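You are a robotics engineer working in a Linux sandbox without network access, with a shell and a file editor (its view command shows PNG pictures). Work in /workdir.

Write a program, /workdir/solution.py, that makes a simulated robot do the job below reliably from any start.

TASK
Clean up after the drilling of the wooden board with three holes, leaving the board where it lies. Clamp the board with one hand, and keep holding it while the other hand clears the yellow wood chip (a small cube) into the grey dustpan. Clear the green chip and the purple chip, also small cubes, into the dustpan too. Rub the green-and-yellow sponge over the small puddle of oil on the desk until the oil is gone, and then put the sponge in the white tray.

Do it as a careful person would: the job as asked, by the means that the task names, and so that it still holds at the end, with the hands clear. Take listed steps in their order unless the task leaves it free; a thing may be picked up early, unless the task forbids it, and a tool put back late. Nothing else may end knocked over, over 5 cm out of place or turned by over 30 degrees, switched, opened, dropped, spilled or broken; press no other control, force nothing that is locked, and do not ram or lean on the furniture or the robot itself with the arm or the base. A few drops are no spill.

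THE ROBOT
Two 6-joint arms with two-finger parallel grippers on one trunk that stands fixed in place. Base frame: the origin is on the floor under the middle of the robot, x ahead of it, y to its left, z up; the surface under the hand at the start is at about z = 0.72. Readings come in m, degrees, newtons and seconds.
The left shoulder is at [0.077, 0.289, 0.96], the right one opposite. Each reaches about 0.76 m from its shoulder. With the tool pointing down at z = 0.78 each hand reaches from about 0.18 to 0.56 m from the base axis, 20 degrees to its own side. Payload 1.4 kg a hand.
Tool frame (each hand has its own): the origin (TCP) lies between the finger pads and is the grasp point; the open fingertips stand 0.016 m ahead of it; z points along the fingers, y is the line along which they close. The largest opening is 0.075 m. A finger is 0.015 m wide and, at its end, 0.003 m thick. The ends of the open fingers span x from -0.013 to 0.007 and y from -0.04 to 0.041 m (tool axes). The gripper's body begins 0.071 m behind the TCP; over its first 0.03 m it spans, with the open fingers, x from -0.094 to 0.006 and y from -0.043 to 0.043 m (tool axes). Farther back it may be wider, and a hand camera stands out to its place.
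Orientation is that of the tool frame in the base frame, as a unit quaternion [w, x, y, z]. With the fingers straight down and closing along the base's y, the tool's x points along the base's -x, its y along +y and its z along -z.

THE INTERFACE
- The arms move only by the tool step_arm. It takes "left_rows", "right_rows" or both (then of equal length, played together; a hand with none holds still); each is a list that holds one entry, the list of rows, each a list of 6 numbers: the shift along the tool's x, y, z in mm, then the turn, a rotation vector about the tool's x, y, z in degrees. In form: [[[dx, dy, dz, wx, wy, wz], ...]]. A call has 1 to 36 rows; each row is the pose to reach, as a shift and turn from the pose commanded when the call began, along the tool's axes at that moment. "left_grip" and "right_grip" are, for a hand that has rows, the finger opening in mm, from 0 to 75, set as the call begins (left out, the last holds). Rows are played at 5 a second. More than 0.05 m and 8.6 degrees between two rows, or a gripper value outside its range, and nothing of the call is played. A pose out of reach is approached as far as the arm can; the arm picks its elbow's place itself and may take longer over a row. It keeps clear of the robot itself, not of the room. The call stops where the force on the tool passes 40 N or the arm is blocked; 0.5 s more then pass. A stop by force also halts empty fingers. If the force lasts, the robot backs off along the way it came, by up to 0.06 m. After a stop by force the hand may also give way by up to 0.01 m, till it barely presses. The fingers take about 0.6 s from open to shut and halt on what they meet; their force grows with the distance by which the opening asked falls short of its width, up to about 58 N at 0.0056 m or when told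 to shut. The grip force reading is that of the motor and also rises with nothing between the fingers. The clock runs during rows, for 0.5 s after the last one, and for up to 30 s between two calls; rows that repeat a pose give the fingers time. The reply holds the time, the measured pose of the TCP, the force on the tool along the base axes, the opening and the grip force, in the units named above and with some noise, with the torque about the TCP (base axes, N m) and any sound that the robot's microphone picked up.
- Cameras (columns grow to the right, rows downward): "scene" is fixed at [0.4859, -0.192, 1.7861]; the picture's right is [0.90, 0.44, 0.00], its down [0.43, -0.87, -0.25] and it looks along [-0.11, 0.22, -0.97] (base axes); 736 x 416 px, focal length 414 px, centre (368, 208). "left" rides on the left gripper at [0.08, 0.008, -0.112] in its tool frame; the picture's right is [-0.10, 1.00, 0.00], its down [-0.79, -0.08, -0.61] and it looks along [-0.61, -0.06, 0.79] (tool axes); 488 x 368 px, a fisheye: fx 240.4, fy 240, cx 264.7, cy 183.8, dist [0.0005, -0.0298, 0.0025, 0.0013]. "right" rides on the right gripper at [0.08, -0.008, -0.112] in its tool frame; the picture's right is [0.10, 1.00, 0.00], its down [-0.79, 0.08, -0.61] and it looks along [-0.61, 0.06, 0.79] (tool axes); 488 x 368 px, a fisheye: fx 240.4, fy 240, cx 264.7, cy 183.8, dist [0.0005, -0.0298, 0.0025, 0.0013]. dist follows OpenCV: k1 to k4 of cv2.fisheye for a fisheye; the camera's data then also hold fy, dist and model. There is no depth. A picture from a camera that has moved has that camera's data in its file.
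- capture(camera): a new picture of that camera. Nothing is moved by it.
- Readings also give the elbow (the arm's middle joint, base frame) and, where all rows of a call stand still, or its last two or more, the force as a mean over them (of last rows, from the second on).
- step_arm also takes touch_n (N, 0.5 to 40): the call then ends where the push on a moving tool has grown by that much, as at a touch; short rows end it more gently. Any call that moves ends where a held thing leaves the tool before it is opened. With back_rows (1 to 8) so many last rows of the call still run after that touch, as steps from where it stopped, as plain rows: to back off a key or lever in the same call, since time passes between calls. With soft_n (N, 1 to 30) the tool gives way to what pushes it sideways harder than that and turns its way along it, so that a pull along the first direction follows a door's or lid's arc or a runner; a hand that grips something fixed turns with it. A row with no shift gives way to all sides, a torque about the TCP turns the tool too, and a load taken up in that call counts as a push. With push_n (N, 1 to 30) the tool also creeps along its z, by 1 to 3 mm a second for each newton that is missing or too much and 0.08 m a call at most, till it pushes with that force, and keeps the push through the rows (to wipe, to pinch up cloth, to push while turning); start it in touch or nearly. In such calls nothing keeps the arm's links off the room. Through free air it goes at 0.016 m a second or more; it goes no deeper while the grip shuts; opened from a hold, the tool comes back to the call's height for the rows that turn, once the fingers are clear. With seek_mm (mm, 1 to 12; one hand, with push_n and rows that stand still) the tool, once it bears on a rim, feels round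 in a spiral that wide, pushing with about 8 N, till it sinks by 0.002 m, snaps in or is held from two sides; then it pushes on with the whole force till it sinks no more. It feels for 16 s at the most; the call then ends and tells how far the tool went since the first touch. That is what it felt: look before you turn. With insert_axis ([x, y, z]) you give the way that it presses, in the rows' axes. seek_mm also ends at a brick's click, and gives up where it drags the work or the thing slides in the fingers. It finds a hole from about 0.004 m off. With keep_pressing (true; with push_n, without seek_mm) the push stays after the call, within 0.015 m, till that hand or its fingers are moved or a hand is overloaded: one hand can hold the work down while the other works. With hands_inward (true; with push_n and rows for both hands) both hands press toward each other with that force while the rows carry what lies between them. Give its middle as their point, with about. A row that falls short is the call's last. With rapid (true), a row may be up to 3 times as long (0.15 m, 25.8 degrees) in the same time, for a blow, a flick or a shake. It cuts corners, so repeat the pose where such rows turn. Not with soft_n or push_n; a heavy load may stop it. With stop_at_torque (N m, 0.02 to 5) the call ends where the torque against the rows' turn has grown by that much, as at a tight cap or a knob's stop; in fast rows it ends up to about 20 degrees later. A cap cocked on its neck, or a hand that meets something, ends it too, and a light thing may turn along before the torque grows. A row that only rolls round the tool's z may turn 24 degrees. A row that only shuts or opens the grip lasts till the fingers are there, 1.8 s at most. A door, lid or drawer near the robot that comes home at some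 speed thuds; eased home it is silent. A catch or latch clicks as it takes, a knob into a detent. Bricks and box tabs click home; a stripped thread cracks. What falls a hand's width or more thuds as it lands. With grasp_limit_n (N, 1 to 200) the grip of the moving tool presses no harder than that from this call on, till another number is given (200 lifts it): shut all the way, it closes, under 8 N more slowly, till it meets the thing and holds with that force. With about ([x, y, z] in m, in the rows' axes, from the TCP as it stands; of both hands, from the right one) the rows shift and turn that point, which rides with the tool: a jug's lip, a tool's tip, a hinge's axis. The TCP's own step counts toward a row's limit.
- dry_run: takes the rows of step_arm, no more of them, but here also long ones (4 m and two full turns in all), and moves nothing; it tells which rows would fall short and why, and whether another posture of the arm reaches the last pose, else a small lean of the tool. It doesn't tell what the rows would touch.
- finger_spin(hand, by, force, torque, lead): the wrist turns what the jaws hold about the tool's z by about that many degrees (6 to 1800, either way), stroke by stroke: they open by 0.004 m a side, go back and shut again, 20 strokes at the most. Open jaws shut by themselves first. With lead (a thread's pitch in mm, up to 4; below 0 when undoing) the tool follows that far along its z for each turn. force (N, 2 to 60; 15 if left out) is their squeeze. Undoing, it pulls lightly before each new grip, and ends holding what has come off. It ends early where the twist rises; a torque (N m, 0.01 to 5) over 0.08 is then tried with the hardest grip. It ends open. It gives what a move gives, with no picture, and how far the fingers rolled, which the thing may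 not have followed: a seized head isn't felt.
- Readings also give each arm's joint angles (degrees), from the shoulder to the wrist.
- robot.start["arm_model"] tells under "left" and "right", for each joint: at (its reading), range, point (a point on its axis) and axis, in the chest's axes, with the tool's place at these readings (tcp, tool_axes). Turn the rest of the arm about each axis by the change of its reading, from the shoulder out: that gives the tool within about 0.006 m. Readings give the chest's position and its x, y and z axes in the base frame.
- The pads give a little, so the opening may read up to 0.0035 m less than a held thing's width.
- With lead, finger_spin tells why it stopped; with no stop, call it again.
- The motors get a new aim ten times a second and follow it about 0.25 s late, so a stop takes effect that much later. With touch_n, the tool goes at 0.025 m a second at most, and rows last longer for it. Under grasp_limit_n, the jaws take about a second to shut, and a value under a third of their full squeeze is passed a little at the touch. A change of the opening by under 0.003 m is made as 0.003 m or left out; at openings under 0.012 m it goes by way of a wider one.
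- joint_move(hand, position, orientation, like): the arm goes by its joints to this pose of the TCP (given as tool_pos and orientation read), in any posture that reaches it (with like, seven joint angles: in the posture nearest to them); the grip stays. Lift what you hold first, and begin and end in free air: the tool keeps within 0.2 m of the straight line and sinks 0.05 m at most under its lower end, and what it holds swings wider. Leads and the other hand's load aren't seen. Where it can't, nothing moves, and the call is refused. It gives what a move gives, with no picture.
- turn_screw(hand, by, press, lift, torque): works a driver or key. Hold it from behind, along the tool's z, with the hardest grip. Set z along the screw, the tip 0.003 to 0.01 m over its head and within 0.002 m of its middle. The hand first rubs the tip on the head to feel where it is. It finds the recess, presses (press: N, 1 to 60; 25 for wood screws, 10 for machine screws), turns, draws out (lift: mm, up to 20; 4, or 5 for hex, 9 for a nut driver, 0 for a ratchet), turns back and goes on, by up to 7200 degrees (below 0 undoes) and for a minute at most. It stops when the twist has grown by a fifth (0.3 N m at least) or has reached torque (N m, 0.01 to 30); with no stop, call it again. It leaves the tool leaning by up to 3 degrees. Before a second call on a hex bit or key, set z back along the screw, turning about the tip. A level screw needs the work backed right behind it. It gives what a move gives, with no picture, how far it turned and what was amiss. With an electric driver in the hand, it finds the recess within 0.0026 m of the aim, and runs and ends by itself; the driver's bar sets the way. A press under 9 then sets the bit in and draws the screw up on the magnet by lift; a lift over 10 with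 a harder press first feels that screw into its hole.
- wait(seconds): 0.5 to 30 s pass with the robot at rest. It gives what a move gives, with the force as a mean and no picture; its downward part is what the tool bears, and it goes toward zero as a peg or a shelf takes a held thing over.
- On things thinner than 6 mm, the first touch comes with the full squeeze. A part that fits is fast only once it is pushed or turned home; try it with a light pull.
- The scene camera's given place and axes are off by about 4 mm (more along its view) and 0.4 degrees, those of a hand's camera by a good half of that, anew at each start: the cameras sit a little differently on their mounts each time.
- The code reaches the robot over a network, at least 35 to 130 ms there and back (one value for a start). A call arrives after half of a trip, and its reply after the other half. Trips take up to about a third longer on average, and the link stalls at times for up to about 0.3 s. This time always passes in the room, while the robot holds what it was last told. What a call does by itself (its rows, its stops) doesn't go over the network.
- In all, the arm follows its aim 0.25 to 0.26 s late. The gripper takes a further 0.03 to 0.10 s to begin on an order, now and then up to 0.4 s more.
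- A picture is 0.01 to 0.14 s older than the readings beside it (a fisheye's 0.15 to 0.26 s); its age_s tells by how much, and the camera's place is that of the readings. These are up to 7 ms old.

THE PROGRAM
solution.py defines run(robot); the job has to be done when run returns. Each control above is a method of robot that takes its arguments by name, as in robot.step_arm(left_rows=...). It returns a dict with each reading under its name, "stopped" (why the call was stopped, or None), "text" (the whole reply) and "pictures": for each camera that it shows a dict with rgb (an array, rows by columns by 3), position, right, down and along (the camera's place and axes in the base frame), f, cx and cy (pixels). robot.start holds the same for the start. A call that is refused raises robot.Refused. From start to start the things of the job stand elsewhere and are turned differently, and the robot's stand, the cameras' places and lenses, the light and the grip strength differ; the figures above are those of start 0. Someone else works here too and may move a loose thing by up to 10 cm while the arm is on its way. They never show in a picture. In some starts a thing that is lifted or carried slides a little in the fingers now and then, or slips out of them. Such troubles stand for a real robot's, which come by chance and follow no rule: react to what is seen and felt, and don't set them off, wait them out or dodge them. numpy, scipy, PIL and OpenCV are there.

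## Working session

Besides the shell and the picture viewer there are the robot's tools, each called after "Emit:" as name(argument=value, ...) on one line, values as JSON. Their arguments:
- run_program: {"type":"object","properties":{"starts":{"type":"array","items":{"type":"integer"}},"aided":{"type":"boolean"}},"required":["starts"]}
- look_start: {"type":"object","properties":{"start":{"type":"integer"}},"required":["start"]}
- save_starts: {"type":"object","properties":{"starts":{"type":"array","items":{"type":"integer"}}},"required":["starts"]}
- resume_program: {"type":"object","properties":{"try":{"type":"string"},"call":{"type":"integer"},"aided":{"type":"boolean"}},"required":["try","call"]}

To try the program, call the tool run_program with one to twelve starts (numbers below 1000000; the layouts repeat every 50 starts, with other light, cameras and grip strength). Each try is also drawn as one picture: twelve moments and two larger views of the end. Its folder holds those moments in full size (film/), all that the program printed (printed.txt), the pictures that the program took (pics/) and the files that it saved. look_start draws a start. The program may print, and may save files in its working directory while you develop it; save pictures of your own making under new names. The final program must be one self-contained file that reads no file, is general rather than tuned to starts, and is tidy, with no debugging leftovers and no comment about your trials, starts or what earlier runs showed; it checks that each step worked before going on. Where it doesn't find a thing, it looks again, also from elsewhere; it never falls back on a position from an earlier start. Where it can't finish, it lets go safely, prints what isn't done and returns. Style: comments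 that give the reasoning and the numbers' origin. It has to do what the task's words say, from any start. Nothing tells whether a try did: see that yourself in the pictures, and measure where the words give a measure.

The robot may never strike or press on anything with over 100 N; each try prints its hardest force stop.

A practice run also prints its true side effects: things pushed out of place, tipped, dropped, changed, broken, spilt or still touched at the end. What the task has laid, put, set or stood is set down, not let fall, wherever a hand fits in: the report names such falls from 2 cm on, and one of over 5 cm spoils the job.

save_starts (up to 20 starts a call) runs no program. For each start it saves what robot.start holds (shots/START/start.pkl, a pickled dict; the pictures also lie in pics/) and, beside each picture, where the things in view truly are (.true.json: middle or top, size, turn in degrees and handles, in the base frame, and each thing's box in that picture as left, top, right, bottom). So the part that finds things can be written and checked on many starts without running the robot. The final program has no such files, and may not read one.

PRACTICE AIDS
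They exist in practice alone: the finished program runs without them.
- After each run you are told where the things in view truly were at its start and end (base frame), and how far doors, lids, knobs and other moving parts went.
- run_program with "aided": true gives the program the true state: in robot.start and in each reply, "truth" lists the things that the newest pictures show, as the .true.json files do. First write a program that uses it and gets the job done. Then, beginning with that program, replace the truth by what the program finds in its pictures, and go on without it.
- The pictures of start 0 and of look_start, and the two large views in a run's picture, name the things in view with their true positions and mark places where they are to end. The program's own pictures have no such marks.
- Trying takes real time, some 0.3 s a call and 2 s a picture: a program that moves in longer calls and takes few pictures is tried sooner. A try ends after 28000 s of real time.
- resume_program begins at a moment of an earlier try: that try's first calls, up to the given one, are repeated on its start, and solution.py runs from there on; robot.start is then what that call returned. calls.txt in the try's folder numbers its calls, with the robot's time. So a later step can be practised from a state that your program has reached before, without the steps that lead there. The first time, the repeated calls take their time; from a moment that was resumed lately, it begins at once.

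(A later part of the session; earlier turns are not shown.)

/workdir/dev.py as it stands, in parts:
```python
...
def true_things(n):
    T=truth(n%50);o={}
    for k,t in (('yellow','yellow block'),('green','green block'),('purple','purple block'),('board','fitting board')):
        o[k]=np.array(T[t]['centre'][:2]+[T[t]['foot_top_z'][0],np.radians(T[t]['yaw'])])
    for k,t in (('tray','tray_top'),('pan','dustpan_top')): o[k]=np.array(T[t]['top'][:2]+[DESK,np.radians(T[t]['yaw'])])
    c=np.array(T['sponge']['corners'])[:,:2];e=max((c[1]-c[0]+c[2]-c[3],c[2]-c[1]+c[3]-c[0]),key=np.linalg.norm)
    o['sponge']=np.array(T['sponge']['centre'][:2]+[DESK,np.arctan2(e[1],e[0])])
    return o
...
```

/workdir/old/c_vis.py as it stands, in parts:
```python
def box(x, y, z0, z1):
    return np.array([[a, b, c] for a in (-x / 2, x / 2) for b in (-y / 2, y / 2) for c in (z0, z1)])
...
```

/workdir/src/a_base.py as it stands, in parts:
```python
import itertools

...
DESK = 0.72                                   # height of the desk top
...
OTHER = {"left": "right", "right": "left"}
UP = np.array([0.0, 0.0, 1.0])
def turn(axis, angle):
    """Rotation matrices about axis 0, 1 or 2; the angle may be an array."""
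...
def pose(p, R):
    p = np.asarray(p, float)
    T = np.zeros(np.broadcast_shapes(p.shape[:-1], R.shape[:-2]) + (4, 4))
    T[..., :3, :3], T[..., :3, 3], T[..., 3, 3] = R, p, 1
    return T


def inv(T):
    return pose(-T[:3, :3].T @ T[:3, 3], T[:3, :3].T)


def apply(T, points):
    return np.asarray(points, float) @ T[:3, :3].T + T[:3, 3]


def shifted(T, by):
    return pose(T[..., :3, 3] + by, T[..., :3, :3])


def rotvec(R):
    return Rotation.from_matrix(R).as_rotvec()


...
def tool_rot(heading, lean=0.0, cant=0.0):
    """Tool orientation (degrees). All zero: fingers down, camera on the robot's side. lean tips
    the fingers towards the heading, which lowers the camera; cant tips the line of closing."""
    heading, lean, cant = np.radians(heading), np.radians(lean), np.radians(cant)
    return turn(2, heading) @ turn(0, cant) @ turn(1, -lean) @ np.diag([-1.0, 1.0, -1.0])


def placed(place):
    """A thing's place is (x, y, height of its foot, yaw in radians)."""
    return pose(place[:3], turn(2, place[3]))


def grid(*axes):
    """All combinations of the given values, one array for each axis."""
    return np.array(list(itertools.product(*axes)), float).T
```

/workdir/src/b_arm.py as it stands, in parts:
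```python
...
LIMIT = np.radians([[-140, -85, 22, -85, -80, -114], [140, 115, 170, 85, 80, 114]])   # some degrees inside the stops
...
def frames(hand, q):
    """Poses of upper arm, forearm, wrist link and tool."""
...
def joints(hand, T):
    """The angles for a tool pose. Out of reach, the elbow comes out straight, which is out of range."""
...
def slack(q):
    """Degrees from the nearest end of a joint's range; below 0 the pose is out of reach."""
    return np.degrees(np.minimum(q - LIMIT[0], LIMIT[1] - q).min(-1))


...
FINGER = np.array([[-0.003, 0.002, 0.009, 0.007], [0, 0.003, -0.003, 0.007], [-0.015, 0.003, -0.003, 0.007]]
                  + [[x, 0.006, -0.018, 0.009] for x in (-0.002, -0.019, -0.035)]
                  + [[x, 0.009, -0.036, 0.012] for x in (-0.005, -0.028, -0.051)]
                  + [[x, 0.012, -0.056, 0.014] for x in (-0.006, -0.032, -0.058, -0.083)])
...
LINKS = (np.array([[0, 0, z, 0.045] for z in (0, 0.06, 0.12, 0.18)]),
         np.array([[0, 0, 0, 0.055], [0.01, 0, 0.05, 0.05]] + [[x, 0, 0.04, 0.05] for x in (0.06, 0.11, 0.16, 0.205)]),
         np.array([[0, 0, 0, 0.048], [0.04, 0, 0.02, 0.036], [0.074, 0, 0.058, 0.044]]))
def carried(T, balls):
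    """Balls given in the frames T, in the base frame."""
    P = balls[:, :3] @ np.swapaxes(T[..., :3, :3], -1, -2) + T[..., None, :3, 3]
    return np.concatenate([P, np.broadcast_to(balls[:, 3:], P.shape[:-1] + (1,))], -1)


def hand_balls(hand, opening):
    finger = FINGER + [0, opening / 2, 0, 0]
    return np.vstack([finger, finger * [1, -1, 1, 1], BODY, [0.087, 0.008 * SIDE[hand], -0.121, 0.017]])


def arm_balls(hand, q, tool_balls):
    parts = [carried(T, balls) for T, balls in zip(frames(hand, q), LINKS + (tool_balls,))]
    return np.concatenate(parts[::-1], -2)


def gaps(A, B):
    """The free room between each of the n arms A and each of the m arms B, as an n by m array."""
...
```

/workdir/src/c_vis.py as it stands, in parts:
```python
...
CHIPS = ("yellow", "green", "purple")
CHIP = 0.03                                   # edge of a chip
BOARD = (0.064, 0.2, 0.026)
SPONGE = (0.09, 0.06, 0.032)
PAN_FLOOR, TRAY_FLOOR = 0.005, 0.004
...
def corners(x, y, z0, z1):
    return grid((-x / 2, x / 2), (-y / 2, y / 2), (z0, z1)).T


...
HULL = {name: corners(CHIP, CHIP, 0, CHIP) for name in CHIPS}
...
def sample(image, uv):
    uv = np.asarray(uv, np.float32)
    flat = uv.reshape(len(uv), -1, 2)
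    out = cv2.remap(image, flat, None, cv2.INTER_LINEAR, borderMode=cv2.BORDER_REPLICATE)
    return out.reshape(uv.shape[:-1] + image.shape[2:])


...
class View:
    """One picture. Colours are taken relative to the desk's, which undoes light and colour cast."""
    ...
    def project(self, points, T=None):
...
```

```bash
cd /workdir
cat > src/d_plan.py <<'EOF'


# ---------------------------------------------------------------- keeping clear

# Each thing as upright boxes: middle x and y, size in x and y, height.
BOXES = {name: [(0, 0, CHIP, CHIP, CHIP)] for name in CHIPS}
BOXES["board"], BOXES["sponge"] = [(0, 0, *BOARD)], [(0, 0, *SPONGE)]
BOXES["tray"] = [box for s in (1, -1) for box in ((0.079 * s, 0, 0.011, 0.119, 0.032), (0, 0.054 * s, 0.169, 0.011, 0.032))]
BOXES["pan"] = [(-0.081, 0, 0.008, 0.245, 0.055), (-0.145, 0, 0.13, 0.035, 0.064)] + [
    (x, y, length, 0.006, top) for y in (-0.121, 0.121)
    for x, length, top in ((-0.04, 0.085, 0.052), (0.033, 0.066, 0.043), (0.099, 0.066, 0.022))]
# In the base frame (x, y, yaw, half sizes, top): the desk, the robot's plate, its pole, the arms' feet.
FIXED = [(0, 0, 0, 9, 9, DESK), (0, 0, 0, 0.15, 0.45, 0.9), (0, 0, 0, 0.06, 0.08, 2.0),
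         (0.06, 0.3, 0, 0.04, 0.04, 1.0), (0.06, -0.3, 0, 0.04, 0.04, 1.0)]
MARGIN = 0.025       # on the way, a hand is up to 16 mm from where it is read and trails by some more
GUARD = 0.012        # the robot itself halts an arm this near to the other one


def boxes_of(things, leave_out=()):
    return [(*apply(placed(place), [x, y, 0])[:2], place[3], sx / 2, sy / 2, place[2] + height)
            for name, place in things.items() if name not in leave_out for x, y, sx, sy, height in BOXES[name]]


def distances(balls, boxes):
    """How far each ball is from the nearest box."""
    x, y, z = (balls[..., i, None].astype(np.float32) for i in range(3))
    bx, by, yaw, half_x, half_y, top = np.array(boxes, np.float32).T
    x, y, c, s = x - bx, y - by, np.cos(yaw), np.sin(yaw)
    out = (np.abs(c * x + s * y) - half_x, np.abs(c * y - s * x) - half_y, z - top)
    return np.sqrt(sum(np.maximum(d, 0) ** 2 for d in out).min(-1)) - balls[..., 3]


def between(hand, a, b, step=0.025, turn_step=6.0):
    """Joint angles on the straight way from a to b, without a, at about such steps of the tool."""
    T = frames(hand, np.linspace(a, b, 9))[3]
    length = np.linalg.norm(np.diff(T[:, :3, 3], axis=0), axis=1).max() * 8
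    angle = np.degrees(np.linalg.norm(rotvec(np.swapaxes(T[:-1, :3, :3], 1, 2) @ T[1:, :3, :3]), axis=1)).max() * 8
    return np.linspace(a, b, int(max(length / step, angle / turn_step)) + 2)[1:]


def route(hand, start, goal, tool_balls, boxes, other):
    """Joint angles that lead from start to goal clear of the boxes and the other arm, or None."""
    rng = np.random.default_rng(0)

    def room(q):
        balls = arm_balls(hand, q, tool_balls)
        return np.minimum(distances(balls[:, :-len(LINKS[0])], boxes).min(1), gaps(other[None], balls)[0] - GUARD)

    ends = np.array([start, goal])
    end_poses, end_room, end_slack = frames(hand, ends)[3], room(ends), min(0, slack(start))

    def clear(a, b):
        q = between(hand, a, b, 0.015, 5.0)
        away = np.linalg.norm(frames(hand, q)[3][:, None, :3, 3] - end_poses[:, :3, 3], axis=-1)
        wanted = np.minimum(MARGIN, (end_room - 0.003 + 0.1 * away).min(1))     # less only near a tight end
        return slack(b) >= end_slack and np.all(room(q) > wanted)

    def shortened(path):
        for _ in range(40 if len(path) > 2 else 0):
            i, j = np.sort(rng.choice(len(path) - 1, 2, replace=False))
            a, b = (path[k] + rng.random() * (path[k + 1] - path[k]) for k in (i, j))
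            if clear(a, b):
                path = path[:i + 1] + [a, b] + path[j + 1:]
        return pruned(path)

    def pruned(path):
        if len(path) == 1:
            return path
        reached = next((j for j in range(len(path) - 1, 1, -1) if clear(path[0], path[j])), 1)
        return path[:1] + pruned(path[reached:])

    # As low as will do, since what slips from the fingers then has less far to fall.
    for lift in (0, 0.02, 0.04, 0.07, 0.11, 0.16):
        path = [start, *joints(hand, shifted(end_poses, lift * UP)), goal]
        if all(clear(a, b) for a, b in zip(path, path[1:])):
            return pruned(path)

    # Otherwise two random trees grow towards each other (RRT-Connect), ever wider round the straight way.
    trees = [([start], [0]), ([goal], [0])]
    weights = np.array([3, 3, 2, 1.5, 1.2, 0.7])                 # about how far each joint moves the hand

    def grow(tree, target, steps):
        nodes, parents = tree
        i = int(np.linalg.norm((np.array(nodes) - target) * weights, axis=1).argmin())
        for _ in range(steps):
            far = np.linalg.norm((target - nodes[i]) * weights)
            q = nodes[i] + (target - nodes[i]) * min(1, 0.4 / max(far, 1e-9))
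            if not clear(nodes[i], q):
                return False
            nodes.append(q)
            parents.append(i)
            i = len(nodes) - 1
            if far <= 0.4:
                return True
        return False

    def branch(tree):
        nodes, parents = tree
        chain = [len(nodes) - 1]
        while chain[-1]:
            chain.append(parents[chain[-1]])
        return [nodes[i] for i in chain]

    for k in range(1200):
        near, far = trees[k % 2], trees[1 - k % 2]
        size = len(near[0])
        target = start + rng.random() * (goal - start) + rng.normal(size=6) * min(0.25 + k / 300, 1.0)
        grow(near, np.clip(target, *LIMIT), 2)
        if len(near[0]) > size and grow(far, near[0][-1], 30):
            return shortened(branch(trees[0])[::-1] + branch(trees[1])[1:])
    return None


# ---------------------------------------------------------------- choosing how to take and put
# Every way of doing a thing gets a cost that stands for its risk: 0 is easy, 1 is worth a detour.

Stance = collections.namedtuple("Stance", "cost T way opening balls")    # way leads from T up to the hover
HOVER = 0.05


def short_of(value, wanted):
    return np.maximum(1 - value / wanted, 0) ** 2


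def stances(hand, T, cost, opening, boxes, ways, load=None, tip_boxes=None, most=500):
    """The tool poses T that the hand can take and back away from by one of the ways, cheapest first."""
    T, cost = np.concatenate([T] * len(ways)), np.concatenate([cost + 0.1 * i for i in range(len(ways))])
    way = np.concatenate([np.broadcast_to(way, (len(T) // len(ways), 3)) for way in ways])
    q = joints(hand, np.stack([T, shifted(T, way)], 1))
    # Corrections need 12 degrees in each joint, and 20 in the elbow, which gains little reach near straight.
    cost = cost + 2 * short_of(slack(q).min(1), 12) + 2 * short_of(np.degrees(q[..., 2] - LIMIT[0, 2]).min(1), 20)
    order = np.flatnonzero(slack(q).min(1) > 0)
    order = order[np.argsort(cost[order])]
    tool_balls = hand_balls(hand, opening)
    fingers = 2 * len(FINGER)
    found = []
    for chunk in np.array_split(order, len(order) // 200 + 1):
        if len(chunk) == 0 or len(found) >= most and sorted(s.cost for s in found)[most - 1] < cost[chunk[0]]:
            break
        balls = arm_balls(hand, q[chunk], tool_balls)
        room = distances(balls[:, 0, :-len(LINKS[0])], boxes)
        if tip_boxes is not None:
            room[:, :fingers] = distances(balls[:, 0, :fingers], tip_boxes)
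        # A hand steered by its camera is right to 5 mm at the fingertips and to 4 degrees.
        wanted = 0.005 + 0.07 * np.linalg.norm(balls[:, 0, :room.shape[1], :3] - T[chunk, None, :3, 3], axis=-1)
        sure = (room / wanted).min(1)
        if load is not None:
            sure = np.minimum(sure, distances(carried(T[chunk], load), boxes[1:]).min(1) / 0.012)
        high = distances(balls[:, 1, :-len(LINKS[0])], boxes).min(1)
        total = cost[chunk] + 5 * short_of(sure, 1.3) + 3 * short_of(high, MARGIN)
        found += [Stance(total[k], T[i], way[i], opening, balls[k].reshape(-1, 4))
                  for k, i in enumerate(chunk) if sure[k] > 0.15 and high[k] > 0.008]
    return sorted(found, key=lambda s: s.cost)[:most]


def crowding(gap):
    """The cost of two arms this near to each other; each is steered some mm off its plan."""
    return np.where(gap > GUARD + 0.005, 6 * short_of(gap - GUARD, 0.05), np.inf)


def grasps(hand, name, place, boxes):
    """Ways to take a chip or the sponge."""
    if name == "sponge":                      # across its width; the tips stay 11 mm over the desk for the wiping
        face, lean = grid((0, 180), range(0, 51, 5))
        R = tool_rot(np.degrees(place[3]) + face, lean)
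        T = pose(place[:3] + 0.017 * UP - R @ [-0.003, 0, 0.01], R)
        return stances(hand, T, ((lean - 20) / 40) ** 2, 0.075, boxes, [HOVER * UP])
    # Best square on, with the tips 9 mm past the middle; askew, canted or short where nothing else goes.
    face, skew, lean, cant, short = grid(range(0, 360, 90), range(-30, 46, 15), range(-30, 66, 5), (-10, 0, 10), (0, 0.005, 0.01))
    R = tool_rot(np.degrees(place[3]) + face + skew, lean, cant)
    T = pose(place[:3] + CHIP / 2 * UP - R @ [-0.003, 0, 0.007] - R[:, :, 2] * short[:, None], R)
    cost = np.minimum(np.abs(skew) / 15, 2) + np.abs(cant) / 10 + (short / 0.007) ** 2 + ((lean - 20) / 50) ** 2
    return stances(hand, T, cost, 0.06, boxes, [HOVER * UP, -HOVER * 1.2 * R[:, :, 2]])


# Where the board can be pinched without being turned: x, y, line of closing (degrees from its x),
# width there, opening to come down with, cost.
PINCHES = ([(x, y, 0, 0.015, 0.04, 0.0) for x in (-0.0245, 0.0245) for y in (0.045, 0.054, 0.063)]    # the long hole's sides
           + [(0, 0.093, 90, 0.014, 0.04, 0.5)]                                                      # its end
           + [(0.02 * s, 0.089, 90 - a * s, 0.033, 0.056, 0.7 + abs(a - 45) / 30) for s in (1, -1) for a in (30, 45, 60)]   # its corners
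           + [(0, y, 0, BOARD[0], 0.075, 0.5) for y in (-0.03, 0, 0.03, 0.06, 0.085)])                 # right across


def clamps(hand, place, boxes, other_boxes):
    """Ways to pinch the board, with the fingertips 11 mm below its top."""
    found = []
    for x, y, closing, width, opening, cost in PINCHES:
        face, lean = grid((-90, 90), range(0, 56, 5))
        R = tool_rot(np.degrees(place[3]) + closing + face, lean)
        tip = np.array([[0.006, 0, 0.016], [-0.008, 0, 0.016], [0.006, 0, 0.004], [-0.02, 0, 0.004]]) @ np.swapaxes(R, 1, 2)
        offset = np.c_[tip.mean(1)[:, :2], tip[..., 2].min(1)]
        T = pose(apply(placed(place), [x, y, BOARD[2] - 0.011]) - offset, R)
        for stance in stances(hand, T, cost + ((lean - 25) / 50) ** 2, opening, boxes, [HOVER * UP], tip_boxes=other_boxes):
            shut = arm_balls(hand, joints(hand, stance.T), hand_balls(hand, width))
            found.append(stance._replace(balls=shut))
    return sorted(found, key=lambda s: s.cost)


def load_balls(name, hold):
    """A held thing as balls in the tool's frame; hold is its pose there."""
    if name == "sponge":
        balls = [[x, y, 0.016, 0.019] for x in (-0.03, 0, 0.03) for y in (-0.015, 0.015)]
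    else:
        balls = [[0, 0, CHIP / 2, 0.022]]
    return carried(hold, np.array(balls))


def placings(hand, name, hold, spots, boxes, hover=HOVER, most=40):
    """Ways to set the held thing down. A spot is x, y, height, yaw, cost. The thing may be tipped
    about the line of closing: it then touches with an edge and settles by a few mm."""
    sponge = name == "sponge"
    index, tip = grid(range(len(spots)), (0, -8, 8, -15, 15) if sponge else (0, -10, 10, -20, 20, -30, 30))
    spots = np.asarray(spots)[index.astype(int)]
    R = turn(2, spots[:, 3]) @ hold[:3, :3].T @ turn(1, np.radians(tip))
    body = apply(hold, corners(*SPONGE[:2], 0, SPONGE[2]) if sponge else HULL[name]) @ np.swapaxes(R, 1, 2)
    T = pose(spots[:, :3] - np.c_[body.mean(1)[:, :2], body[..., 2].min(1)], R)
    cost = spots[:, 4] + (tip / (12 if sponge else 25)) ** 2
    return stances(hand, T, cost, 0.068 if sponge else 0.05, boxes, [hover * UP], load_balls(name, hold), most=most)


def pan_spots(place):
    """Well inside the pan, 25 mm or more from where its floor ends."""
    x, y, yaw = grid(np.linspace(-0.04, 0.04, 5), np.linspace(-0.07, 0.07, 7), np.radians(range(0, 360, 15)))
    return np.c_[apply(placed(place), np.c_[x, y, 0 * x + PAN_FLOOR]), yaw, 0.3 * (x / 0.04) ** 2 + 0.2 * (y / 0.07) ** 2]


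def tray_spots(place):
    x, yaw = grid((0, -0.01, 0.01), np.radians([0, 180, -8, 8, 172, 188]))
    return np.c_[apply(placed(place), np.c_[x, 0 * x, 0 * x + TRAY_FLOOR]), place[3] + yaw, np.abs(x) * 20 + np.abs(np.sin(yaw)) * 3]


def relay_spots(things, boxes):
    """Free places on the desk, the nearer to the hand that reaches the pan the better."""
    x, y = grid(np.arange(0.32, 0.6, 0.03), np.arange(-0.12, 0.13, 0.03))
    room = distances(np.c_[x, y, 0 * x + DESK, 0 * x], boxes[1:] + [(*apply(placed(things["pan"]), [0.025, 0, 0])[:2], things["pan"][3], 0.11, 0.12, 1)])
    cost = 3 * short_of(room, 0.09) + 3 * np.hypot(x - 0.4, y - 0.1 * np.sign(things["pan"][1]))
    best = np.argsort(cost)[:12]
    return np.array([[x[i], y[i], DESK, yaw, cost[i]] for i in best for yaw in np.radians(range(0, 360, 15))])
EOF
sed -i 's/^import itertools/import collections\nimport itertools/' src/a_base.py
cat > t14.py <<'EOF'
for f in ('src/a_base.py','src/b_arm.py','src/c_vis.py','src/d_plan.py','dev.py'): exec(open(f).read())
import sys
def desc(T,place):
    R=T[:3,:3];y=R[:,1];h=np.degrees(np.arctan2(-y[0],y[1]));M=turn(2,-np.radians(h))@R
    p=apply(inv(placed(place)),T[:3,3])*1000
    return f"h{h:+.0f} l{np.degrees(np.arctan2(M[0,2],-M[2,2])):.0f} c{np.degrees(np.arcsin(y[2])):.0f} rel{(h-np.degrees(place[3])+45)%90-45:+.0f} ({p[0]:.0f},{p[1]:.0f},{p[2]:.0f})"
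if __name__=='__main__':
 for n in [int(a) for a in sys.argv[1:]] or range(50):
    th=true_things(n);t0=time.time()
    for holder in ('right','left'):
        hand=OTHER[holder]
        C=clamps(holder,th['board'],FIXED+boxes_of(th),FIXED+boxes_of(th,['board']))
        P=grasps(hand,'yellow',th['yellow'],FIXED+boxes_of(th,['yellow']))
        if not C or not P: print(n,holder,'none',len(C),len(P));continue
        g=gaps(np.array([p.balls for p in P]),np.array([c.balls for c in C]))
        tot=np.array([p.cost for p in P])[:,None]+[c.cost for c in C]+crowding(g)
        i,j=np.unravel_index(tot.argmin(),g.shape)
        if not np.isfinite(tot[i,j]): print(n,holder,'crowded',round(g.max()*1000));continue
        S=placings(hand,'yellow',inv(P[i].T)@placed(th['yellow']),pan_spots(th['pan']),FIXED+boxes_of(th,['yellow']),0.075,200)
        sc=min([s.cost+crowding(gaps(s.balls[None],C[j].balls[None])[0,0]) for s in S]+[np.inf])
        print(f"{n} {holder} tot {tot[i,j]:.1f} gap {g[i,j]*1000:.0f} | C {C[j].cost:.1f} {desc(C[j].T,th['board'])} | P {P[i].cost:.1f} {desc(P[i].T,th['yellow'])} | put {sc:.1f} {time.time()-t0:.1f}s",flush=True)
        if tot[i,j]+sc<3: break
EOF
python3 t14.py
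```

```text
0 right tot 2.5 gap 40 | C 0.6 h+24 l40 c0 rel+0 (0,94,31) | P 0.8 h-21 l50 c0 rel-0 (7,0,17) | put 0.2 1.2s
1 right tot 0.7 gap 59 | C 0.2 h+90 l45 c0 rel+0 (-24,73,31) | P 0.5 h+45 l15 c0 rel+0 (6,0,26) | put 0.0 1.6s
2 right tot 6.8 gap 26 | C 0.7 h+17 l25 c0 rel-45 (-26,83,32) | P 3.0 h+2 l60 c0 rel-15 (-7,2,16) | put 0.3 1.0s
2 left tot 1.2 gap 62 | C 0.5 h-28 l30 c0 rel+0 (-8,93,32) | P 0.7 h+17 l40 c0 rel+0 (-10,0,22) | put inf 1.3s
3 right tot 10.5 gap 21 | C 2.8 h+46 l55 c0 rel+30 (-29,84,29) | P 3.7 h-104 l60 c0 rel+15 (7,2,16) | put 0.2 1.7s
3 left tot 0.9 gap 58 | C 0.2 h-74 l50 c0 rel+0 (-25,73,30) | P 0.6 h+61 l35 c0 rel+0 (-9,0,23) | put inf 3.1s
4 right tot 1.6 gap 63 | C 0.7 h+54 l35 c0 rel-45 (26,83,32) | P 0.8 h-36 l45 c0 rel+0 (-7,0,18) | put 0.0 0.5s
5 right tot 0.7 gap 59 | C 0.1 h+90 l40 c0 rel+0 (-24,72,31) | P 0.6 h+45 l5 c0 rel+0 (4,0,27) | put 0.0 1.6s
6 right tot 7.5 gap 42 | C 0.5 h-17 l20 c0 rel+0 (-7,93,32) | P 6.0 h-32 l60 c10 rel+30 (-6,10,18) | put 0.2 0.8s
6 left tot 1.3 gap 63 | C 0.5 h-17 l30 c0 rel+0 (-8,93,32) | P 0.8 h+28 l40 c0 rel+0 (-10,0,22) | put inf 1.1s
7 right tot 1.9 gap 58 | C 0.7 h+52 l35 c0 rel-45 (26,83,32) | P 1.1 h-38 l50 c0 rel+0 (-7,0,17) | put 0.2 0.7s
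8 right tot 1.2 gap 59 | C 0.5 h+46 l20 c0 rel+0 (7,93,32) | P 0.7 h-89 l40 c0 rel+0 (-7,0,18) | put 0.0 1.0s
9 right tot 0.7 gap 58 | C 0.1 h+95 l40 c0 rel+0 (-25,72,31) | P 0.6 h+50 l5 c0 rel+0 (4,0,27) | put 0.0 2.0s
10 right tot 0.7 gap 59 | C 0.1 h+88 l40 c0 rel+0 (-25,72,31) | P 0.6 h+43 l5 c0 rel+0 (4,0,27) | put 0.0 1.4s
11 right tot 1.1 gap 60 | C 0.6 h+90 l40 c0 rel+0 (0,94,31) | P 0.5 h-45 l25 c0 rel+0 (0,-8,25) | put 0.0 1.4s
12 right tot 7.2 gap 23 | C 1.4 h+66 l50 c0 rel+30 (-29,84,30) | P 2.1 h-84 l55 c0 rel+15 (7,2,17) | put 0.2 0.7s
12 left tot 1.2 gap 50 | C 0.0 h-54 l35 c0 rel+0 (-25,72,32) | P 0.8 h+81 l50 c0 rel+0 (-7,-0,17) | put inf 1.7s
13 right tot 1.0 gap 54 | C 0.2 h+24 l50 c0 rel+0 (-24,73,30) | P 0.6 h-21 l30 c0 rel-0 (9,0,24) | put 0.0 1.4s
14 right tot 0.7 gap 59 | C 0.2 h+87 l45 c0 rel+0 (-25,73,31) | P 0.5 h+42 l15 c0 rel+0 (6,0,26) | put 0.0 1.5s
15 right tot 0.7 gap 59 | C 0.1 h+94 l40 c0 rel+0 (-24,72,31) | P 0.6 h+49 l5 c0 rel+0 (4,-0,27) | put 0.0 1.7s
16 right tot 0.8 gap 55 | C 0.1 h+90 l40 c0 rel+0 (-24,72,31) | P 0.6 h+45 l10 c0 rel+0 (5,0,26) | put 0.0 1.4s
17 right tot 0.7 gap 59 | C 0.2 h+90 l45 c0 rel+0 (-25,73,31) | P 0.5 h+45 l15 c0 rel+0 (6,0,26) | put 0.0 1.7s
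18 right tot 1.7 gap 60 | C 0.8 h+55 l40 c0 rel-45 (27,82,31) | P 0.9 h-35 l50 c0 rel+0 (-7,-0,17) | put 0.2 0.6s
19 right tot 0.9 gap 57 | C 0.1 h+96 l40 c0 rel+0 (25,72,31) | P 0.8 h-39 l50 c0 rel+0 (0,-7,17) | put 0.2 0.9s
20 right tot 3.3 gap 52 | C 0.9 h+80 l50 c0 rel-45 (27,82,30) | P 2.1 h-25 l55 c0 rel-15 (-11,3,19) | put 0.2 0.6s
20 left tot 1.2 gap 61 | C 0.5 h-55 l35 c0 rel+0 (-9,93,32) | P 0.7 h-10 l40 c0 rel+0 (-10,-0,22) | put inf 1.0s
21 right tot 0.7 gap 59 | C 0.2 h+90 l45 c0 rel+0 (-24,73,31) | P 0.5 h+45 l15 c0 rel+0 (6,0,26) | put 0.0 1.5s
22 right tot 11.3 gap 47 | C 1.4 h-17 l50 c0 rel-30 (-15,98,30) | P 9.3 h-47 l65 c10 rel-15 (16,-4,19) | put 0.6 0.1s
22 left tot 3.2 gap 36 | C 0.7 h-77 l45 c0 rel+0 (10,93,31) | P 0.9 h+58 l55 c0 rel+0 (0,7,17) | put inf 0.3s
23 right tot 1.5 gap 47 | C 0.2 h-1 l50 c0 rel+0 (-24,73,30) | P 0.7 h-46 l40 c0 rel+0 (10,0,22) | put 0.0 1.8s
24 right tot 1.2 gap 64 | C 0.5 h+33 l25 c0 rel+0 (8,93,32) | P 0.7 h-12 l40 c0 rel+0 (0,-10,22) | put 0.0 0.3s
25 right crowded 13
25 left none 0 500
26 right tot 1.7 gap 53 | C 0.8 h+8 l50 c0 rel+0 (0,95,30) | P 0.8 h-37 l45 c0 rel+0 (11,0,21) | put 0.0 1.0s
27 right tot 6.0 gap 53 | C 5.0 h+44 l50 c0 rel-45 (27,82,30) | P 0.8 h-46 l45 c0 rel+0 (-7,0,18) | put 0.0 0.3s
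27 left crowded -15
28 right tot 7.5 gap 24 | C 0.0 h+78 l25 c0 rel+0 (24,55,32) | P 4.0 h-12 l60 c0 rel+45 (-8,8,18) | put 0.2 0.9s
28 left tot 0.7 gap 64 | C 0.2 h-102 l45 c0 rel+0 (24,73,31) | P 0.6 h-57 l10 c0 rel-0 (0,5,26) | put inf 2.2s
29 right tot 1.0 gap 52 | C 0.2 h+5 l50 c0 rel+0 (-24,73,30) | P 0.6 h-40 l30 c0 rel-0 (9,-0,24) | put 0.0 1.3s
30 right crowded 13
30 left tot 0.7 gap 59 | C 0.2 h-88 l45 c0 rel+0 (24,73,31) | P 0.5 h-43 l15 c0 rel+0 (0,6,26) | put inf 1.4s
31 right tot 3.7 gap 51 | C 1.3 h+41 l40 c0 rel+30 (25,81,31) | P 2.1 h-49 l55 c0 rel-15 (-11,3,19) | put 0.2 0.4s
31 left none 0 500
32 right tot 1.6 gap 55 | C 0.8 h+9 l50 c0 rel+0 (0,95,30) | P 0.7 h-36 l45 c0 rel+0 (7,0,18) | put 0.0 1.2s
33 right tot 1.7 gap 63 | C 0.9 h+27 l40 c0 rel-45 (27,82,31) | P 0.8 h-63 l50 c0 rel+0 (-7,0,17) | put 0.2 0.3s
34 right tot 0.9 gap 60 | C 0.2 h+90 l45 c0 rel+0 (24,73,31) | P 0.7 h-45 l45 c0 rel+0 (0,-7,18) | put 0.1 1.4s
35 right tot 7.0 gap 31 | C 0.7 h-42 l15 c0 rel-45 (15,94,32) | P 4.0 h-12 l60 c0 rel+30 (-6,10,18) | put 0.2 1.4s
35 left tot 0.7 gap 59 | C 0.2 h-87 l45 c0 rel+0 (25,73,31) | P 0.5 h-42 l15 c0 rel+0 (-0,6,26) | put inf 2.7s
36 right tot 1.6 gap 64 | C 0.7 h+44 l35 c0 rel-45 (26,83,32) | P 0.8 h-46 l45 c0 rel+0 (-7,0,18) | put 0.0 0.5s
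37 right tot 3.9 gap 41 | C 0.9 h+51 l50 c0 rel+45 (13,96,30) | P 1.9 h-39 l60 c0 rel-0 (12,0,18) | put 0.2 0.3s
37 left tot 2.1 gap 45 | C 0.8 h-84 l50 c0 rel-0 (10,93,30) | P 0.7 h+51 l40 c0 rel+0 (0,7,18) | put inf 0.6s
38 right tot 1.2 gap 59 | C 0.5 h+60 l35 c0 rel+0 (9,93,32) | P 0.7 h-75 l40 c0 rel+0 (-10,0,22) | put 0.0 0.6s
39 right tot 8.3 gap 20 | C 0.0 h+93 l30 c0 rel+0 (24,46,32) | P 4.0 h+3 l60 c0 rel+45 (-8,8,18) | put 0.2 0.9s
39 left tot 0.7 gap 59 | C 0.2 h-87 l45 c0 rel+0 (25,73,31) | P 0.5 h-42 l15 c0 rel+0 (-0,6,26) | put inf 2.1s
40 right tot 9.4 gap 25 | C 3.5 h+8 l55 c0 rel+0 (-10,93,29) | P 2.7 h-97 l30 c0 rel+30 (7,4,24) | put 0.0 0.9s
40 left tot 0.7 gap 59 | C 0.1 h-82 l40 c0 rel+0 (25,72,31) | P 0.6 h-37 l5 c0 rel+0 (0,4,27) | put inf 2.3s
41 right tot 1.5 gap 52 | C 0.7 h+12 l45 c0 rel+0 (0,95,31) | P 0.6 h-33 l35 c0 rel+0 (9,0,23) | put 0.0 1.5s
42 right tot 0.7 gap 59 | C 0.1 h+90 l40 c0 rel+0 (-24,72,31) | P 0.6 h+45 l5 c0 rel+0 (4,0,27) | put 0.0 2.0s
43 right tot 1.9 gap 66 | C 0.0 h+57 l30 c0 rel+0 (-25,71,32) | P 1.9 h-78 l60 c0 rel+0 (0,-12,18) | put 0.3 1.4s
44 right crowded 2
44 left tot 0.7 gap 59 | C 0.1 h-100 l40 c0 rel+0 (25,72,31) | P 0.6 h-55 l5 c0 rel+0 (0,4,27) | put inf 1.2s
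45 right tot 2.6 gap 58 | C 0.2 h+54 l45 c0 rel+0 (25,73,31) | P 2.3 h-66 l45 c0 rel+15 (3,-10,21) | put 0.0 1.2s
46 right tot 1.2 gap 62 | C 0.5 h+64 l20 c0 rel+0 (7,93,32) | P 0.7 h-71 l40 c0 rel+0 (-10,0,22) | put 0.0 1.0s
47 right tot 0.7 gap 59 | C 0.1 h+90 l40 c0 rel+0 (-25,72,31) | P 0.6 h+45 l5 c0 rel+0 (4,-0,27) | put 0.0 1.6s
48 right tot 1.6 gap 65 | C 0.7 h+46 l30 c0 rel-45 (26,83,32) | P 0.9 h-44 l50 c0 rel+0 (-7,0,17) | put 0.2 0.7s
49 right tot 3.1 gap 50 | C 1.5 h+37 l50 c0 rel+30 (15,98,30) | P 1.3 h-38 l55 c0 rel+0 (12,0,19) | put 0.2 0.4s
49 left tot 1.5 gap 44 | C 0.2 h+7 l50 c0 rel+0 (25,73,30) | P 0.5 h+52 l25 c0 rel+0 (0,8,25) | put inf 0.7s
```

```bash
cd /workdir && cat > t15.py <<'EOF'
exec(open('t14.py').read().split("if __name__")[0])
for n in [2,3,6,12,20,22,25,27,28,30,35,39,40,44]:
    th=true_things(n);t0=time.time()
    holder='left';hand='right'
    C=clamps(holder,th['board'],FIXED+boxes_of(th),FIXED+boxes_of(th,['board']))
    P=grasps(hand,'yellow',th['yellow'],FIXED+boxes_of(th,['yellow']))
    if not C: print(n,'no clamp');continue
    # any hold: lean 45
    R=tool_rot(0,45);T=pose(np.array([0,0,0.015])-R@[-0.003,0,0.007],R)
    x,y,yaw=grid(np.linspace(-0.05,0.05,5),np.linspace(-0.08,0.08,7),np.radians(range(0,360,15)))
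    spots=np.c_[apply(placed(th['pan']),np.c_[x,y,0*x+PAN_FLOOR]),yaw,0*x]
    S=placings(hand,'yellow',inv(T),spots,FIXED+boxes_of(th,['yellow']),0.06,1500)
    if not S: print(n,'no put');continue
    g=gaps(np.array([s.balls for s in S]),np.array([c.balls for c in C]))
    gp=gaps(np.array([p.balls for p in P[:200]]),np.array([c.balls for c in C])).max(0)
    k,j=np.unravel_index(np.minimum(g,gp).argmax(),g.shape)
    print(n,len(S),f"gap {g[k,j]*1000:.0f} pickgap {gp[j]*1000:.0f} C {C[j].cost:.1f} {desc(C[j].T,th['board'])} S {S[k].cost:.1f} {desc(S[k].T,th['pan'])}",flush=True)
EOF
python3 t15.py
```

```text
2 2 gap -52 pickgap 107 C 1.4 h-58 l50 c0 rel-30 (11,94,30) S 4.0 h+30 l55 c0 rel+30 (-6,-30,24)
3 no put
6 83 gap -12 pickgap 112 C 1.4 h-77 l45 c0 rel+30 (15,98,31) S 5.9 h+30 l55 c0 rel+25 (57,-50,24)
12 29 gap -23 pickgap 86 C 3.0 h+36 l0 c0 rel+0 (-4,93,31) S 3.0 h+15 l55 c0 rel+11 (-7,-55,24)
20 117 gap 0 pickgap 82 C 0.6 h-55 l40 c0 rel+0 (-9,93,31) S 3.0 h-0 l55 c0 rel+9 (-7,-54,24)
22 no put
25 no clamp
27 no put
28 26 gap -29 pickgap 89 C 1.3 h-132 l25 c0 rel-30 (-16,96,32) S 3.0 h+15 l55 c0 rel+16 (57,55,24)
30 no put
35 129 gap -5 pickgap 109 C 4.3 h-42 l55 c0 rel-45 (13,96,29) S 3.9 h+90 l45 c0 rel-8 (49,-87,23)
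39 33 gap -12 pickgap 93 C 1.4 h-117 l45 c0 rel-30 (-15,98,31) S 3.3 h-0 l55 c0 rel+13 (-7,-55,24)
40 83 gap 35 pickgap 81 C 1.2 h-112 l35 c0 rel-30 (-15,97,32) S 3.0 h+30 l55 c0 rel+14 (57,2,24)
44 no put
```

```bash
cd /workdir && python3 - <<'EOF'
s=open('src/d_plan.py').read()
a=s.index("# Where the board can be pinched");b=s.index("def load_balls")
s=s[:a]+'''def pinches():
    """Where the board can be pinched without being turned by it: the middle, the direction of closing
    (in the board's frame), the width there and a cost. A finger is 24 mm wide at the board's top."""
    found = [((x, y), (1, 0), 0.015, 0.0) for x in (-0.0245, 0.0245) for y in (0.045, 0.054, 0.063)]   # the long hole's sides
    found += [((0, 0.093), (0, 1), 0.014, 0.5)]                                                       # its end
    found += [((0, y), (1, 0), BOARD[0], 0.5) for y in (-0.085, -0.06, -0.03, 0, 0.03, 0.06, 0.085)]   # right across
    for side in (1, -1):
        for a in np.radians([35, 45, 55]):    # from within a corner of the long hole to the board's corner
            inner = np.array([0.017 - 0.012 * np.cos(a), 0.086 - 0.012 * np.sin(a)])
            way = np.array([np.sin(a), np.cos(a)])
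            width = ([0.032, 0.1] - inner) @ way
            found.append(((inner + way * width / 2) * [side, 1], way * [side, 1], width, 0.7 + 3 * abs(a - np.pi / 4)))
        for a in np.radians(range(-45, 46, 15)):                 # from within the round hole to the side
            way = np.array([side * np.cos(a), np.sin(a)])
            outer = 0.032 / np.cos(a) + 0.012 * abs(np.tan(a))
            found.append(([0, ROUND_HOLE] + way * (outer + 0.0126) / 2, way, outer - 0.0126, 1 + a * a))
    return found


def clamps(hand, place, boxes, other_boxes):
    """Ways to pinch the board, with the fingertips 11 mm below its top."""
    found = []
    for middle, way, width, cost in pinches():
        face, lean = grid((-90, 90), np.arange(0, 56, 5))
        R = tool_rot(np.degrees(place[3] + np.arctan2(way[1], way[0])) + face, lean)
        tip = np.array([[0.006, 0, 0.016], [-0.008, 0, 0.016], [0.006, 0, 0.004], [-0.02, 0, 0.004]]) @ np.swapaxes(R, 1, 2)
        T = pose(apply(placed(place), [*middle, BOARD[2] - 0.011]) - np.c_[tip.mean(1)[:, :2], tip[..., 2].min(1)], R)
        opening = min(width + 0.021, 0.075)   # this puts the inner finger near the middle of its hole
        for stance in stances(hand, T, cost + ((lean - 25) / 50) ** 2, opening, boxes, [HOVER * UP], tip_boxes=other_boxes):
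            found.append(stance._replace(balls=arm_balls(hand, joints(hand, stance.T), hand_balls(hand, width))))
    return sorted(found, key=lambda s: s.cost)


'''+s[b:]
open('src/d_plan.py','w').write(s)
EOF
python3 t14.py 2 3 6 12 20 22 25 27 28 30 31 35 37 39 40 44 49 | grep right
```

```text
2 right tot 6.8 gap 26 | C 0.7 h+17 l25 c0 rel-45 (-26,83,32) | P 3.0 h+2 l60 c0 rel-15 (-7,2,16) | put 0.3 2.3s
3 right tot 10.8 gap 19 | C 2.8 h+51 l55 c0 rel+35 (-25,86,29) | P 3.7 h-104 l60 c0 rel+15 (7,2,16) | put 0.2 3.1s
6 right tot 7.5 gap 42 | C 0.5 h-17 l20 c0 rel+0 (-7,93,32) | P 6.0 h-32 l60 c10 rel+30 (-6,10,18) | put 0.2 1.5s
12 right tot 8.0 gap 26 | C 2.1 h+36 l55 c0 rel+0 (-10,93,29) | P 2.9 h-84 l60 c0 rel+15 (11,3,18) | put 0.2 1.1s
20 right tot 3.3 gap 52 | C 0.9 h+80 l50 c0 rel-45 (27,82,30) | P 2.1 h-25 l55 c0 rel-15 (-11,3,19) | put 0.2 1.5s
22 right tot 11.8 gap 41 | C 1.5 h-22 l50 c0 rel-35 (-17,94,30) | P 9.3 h-47 l65 c10 rel-15 (16,-4,19) | put 0.6 0.1s
25 right tot 7.6 gap 31 | C 2.6 h+51 l40 c0 rel-45 (31,4,31) | P 2.5 h-39 l60 c0 rel+0 (-12,-0,18) | put 0.2 0.3s
27 right tot 6.0 gap 53 | C 5.0 h+44 l50 c0 rel-45 (27,82,30) | P 0.8 h-46 l45 c0 rel+0 (-7,0,18) | put 0.0 0.5s
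28 right tot 7.5 gap 24 | C 0.0 h+78 l25 c0 rel+0 (24,55,32) | P 4.0 h-12 l60 c0 rel+45 (-8,8,18) | put 0.2 2.0s
30 right crowded 13
31 right tot 3.4 gap 42 | C 1.4 h+46 l40 c0 rel+35 (29,77,31) | P 1.1 h-34 l55 c0 rel-0 (-12,-0,19) | put 0.2 1.1s
35 right tot 7.0 gap 31 | C 0.7 h-42 l15 c0 rel-45 (15,94,32) | P 4.0 h-12 l60 c0 rel+30 (-6,10,18) | put 0.2 3.1s
37 right tot 3.9 gap 41 | C 0.9 h+51 l50 c0 rel+45 (13,96,30) | P 1.9 h-39 l60 c0 rel-0 (12,0,18) | put 0.2 0.4s
39 right tot 8.3 gap 20 | C 0.0 h+93 l30 c0 rel+0 (24,46,32) | P 4.0 h+3 l60 c0 rel+45 (-8,8,18) | put 0.2 2.0s
40 right tot 9.4 gap 25 | C 3.5 h+8 l55 c0 rel+0 (-10,93,29) | P 2.7 h-97 l30 c0 rel+30 (7,4,24) | put 0.0 2.6s
44 right crowded 2
49 right tot 3.6 gap 37 | C 0.8 h+97 l50 c0 rel+0 (-10,93,30) | P 1.3 h-38 l55 c0 rel+0 (12,0,19) | put 0.2 0.5s
```

```bash
cd /workdir && cat > t16.py <<'EOF'
for f in ('src/a_base.py','src/b_arm.py','src/c_vis.py','src/d_plan.py','dev.py'): exec(open(f).read())
from PIL import Image
tiles=[];t2=[]
for n in range(0,24):
    v=View(pickle.load(open(f'shots/{n}/start.pkl','rb'))['pictures']['scene'])
    X,Y=np.meshgrid(np.arange(0.50,0.20,-0.002),np.arange(0.06,-0.24,-0.002),indexing='ij')
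    uv=v.project(np.stack([X,Y,0*X+DESK],-1))
    tiles.append(sample(v.rgb,uv))
    b=sample(v.blue,uv);l=sample(v.light,uv);r=sample(v.red,uv)
    t2.append(np.clip(np.stack([128+r*600,128+l*200,128+b*400],-1),0,255).astype(np.uint8))
rows=[np.hstack(t[i:i+8]) for i in (0,8,16) for t in (tiles,t2)]
Image.fromarray(np.vstack(rows)).save('v/pud.png')
EOF
python3 t16.py
```

```text
(no output)
```

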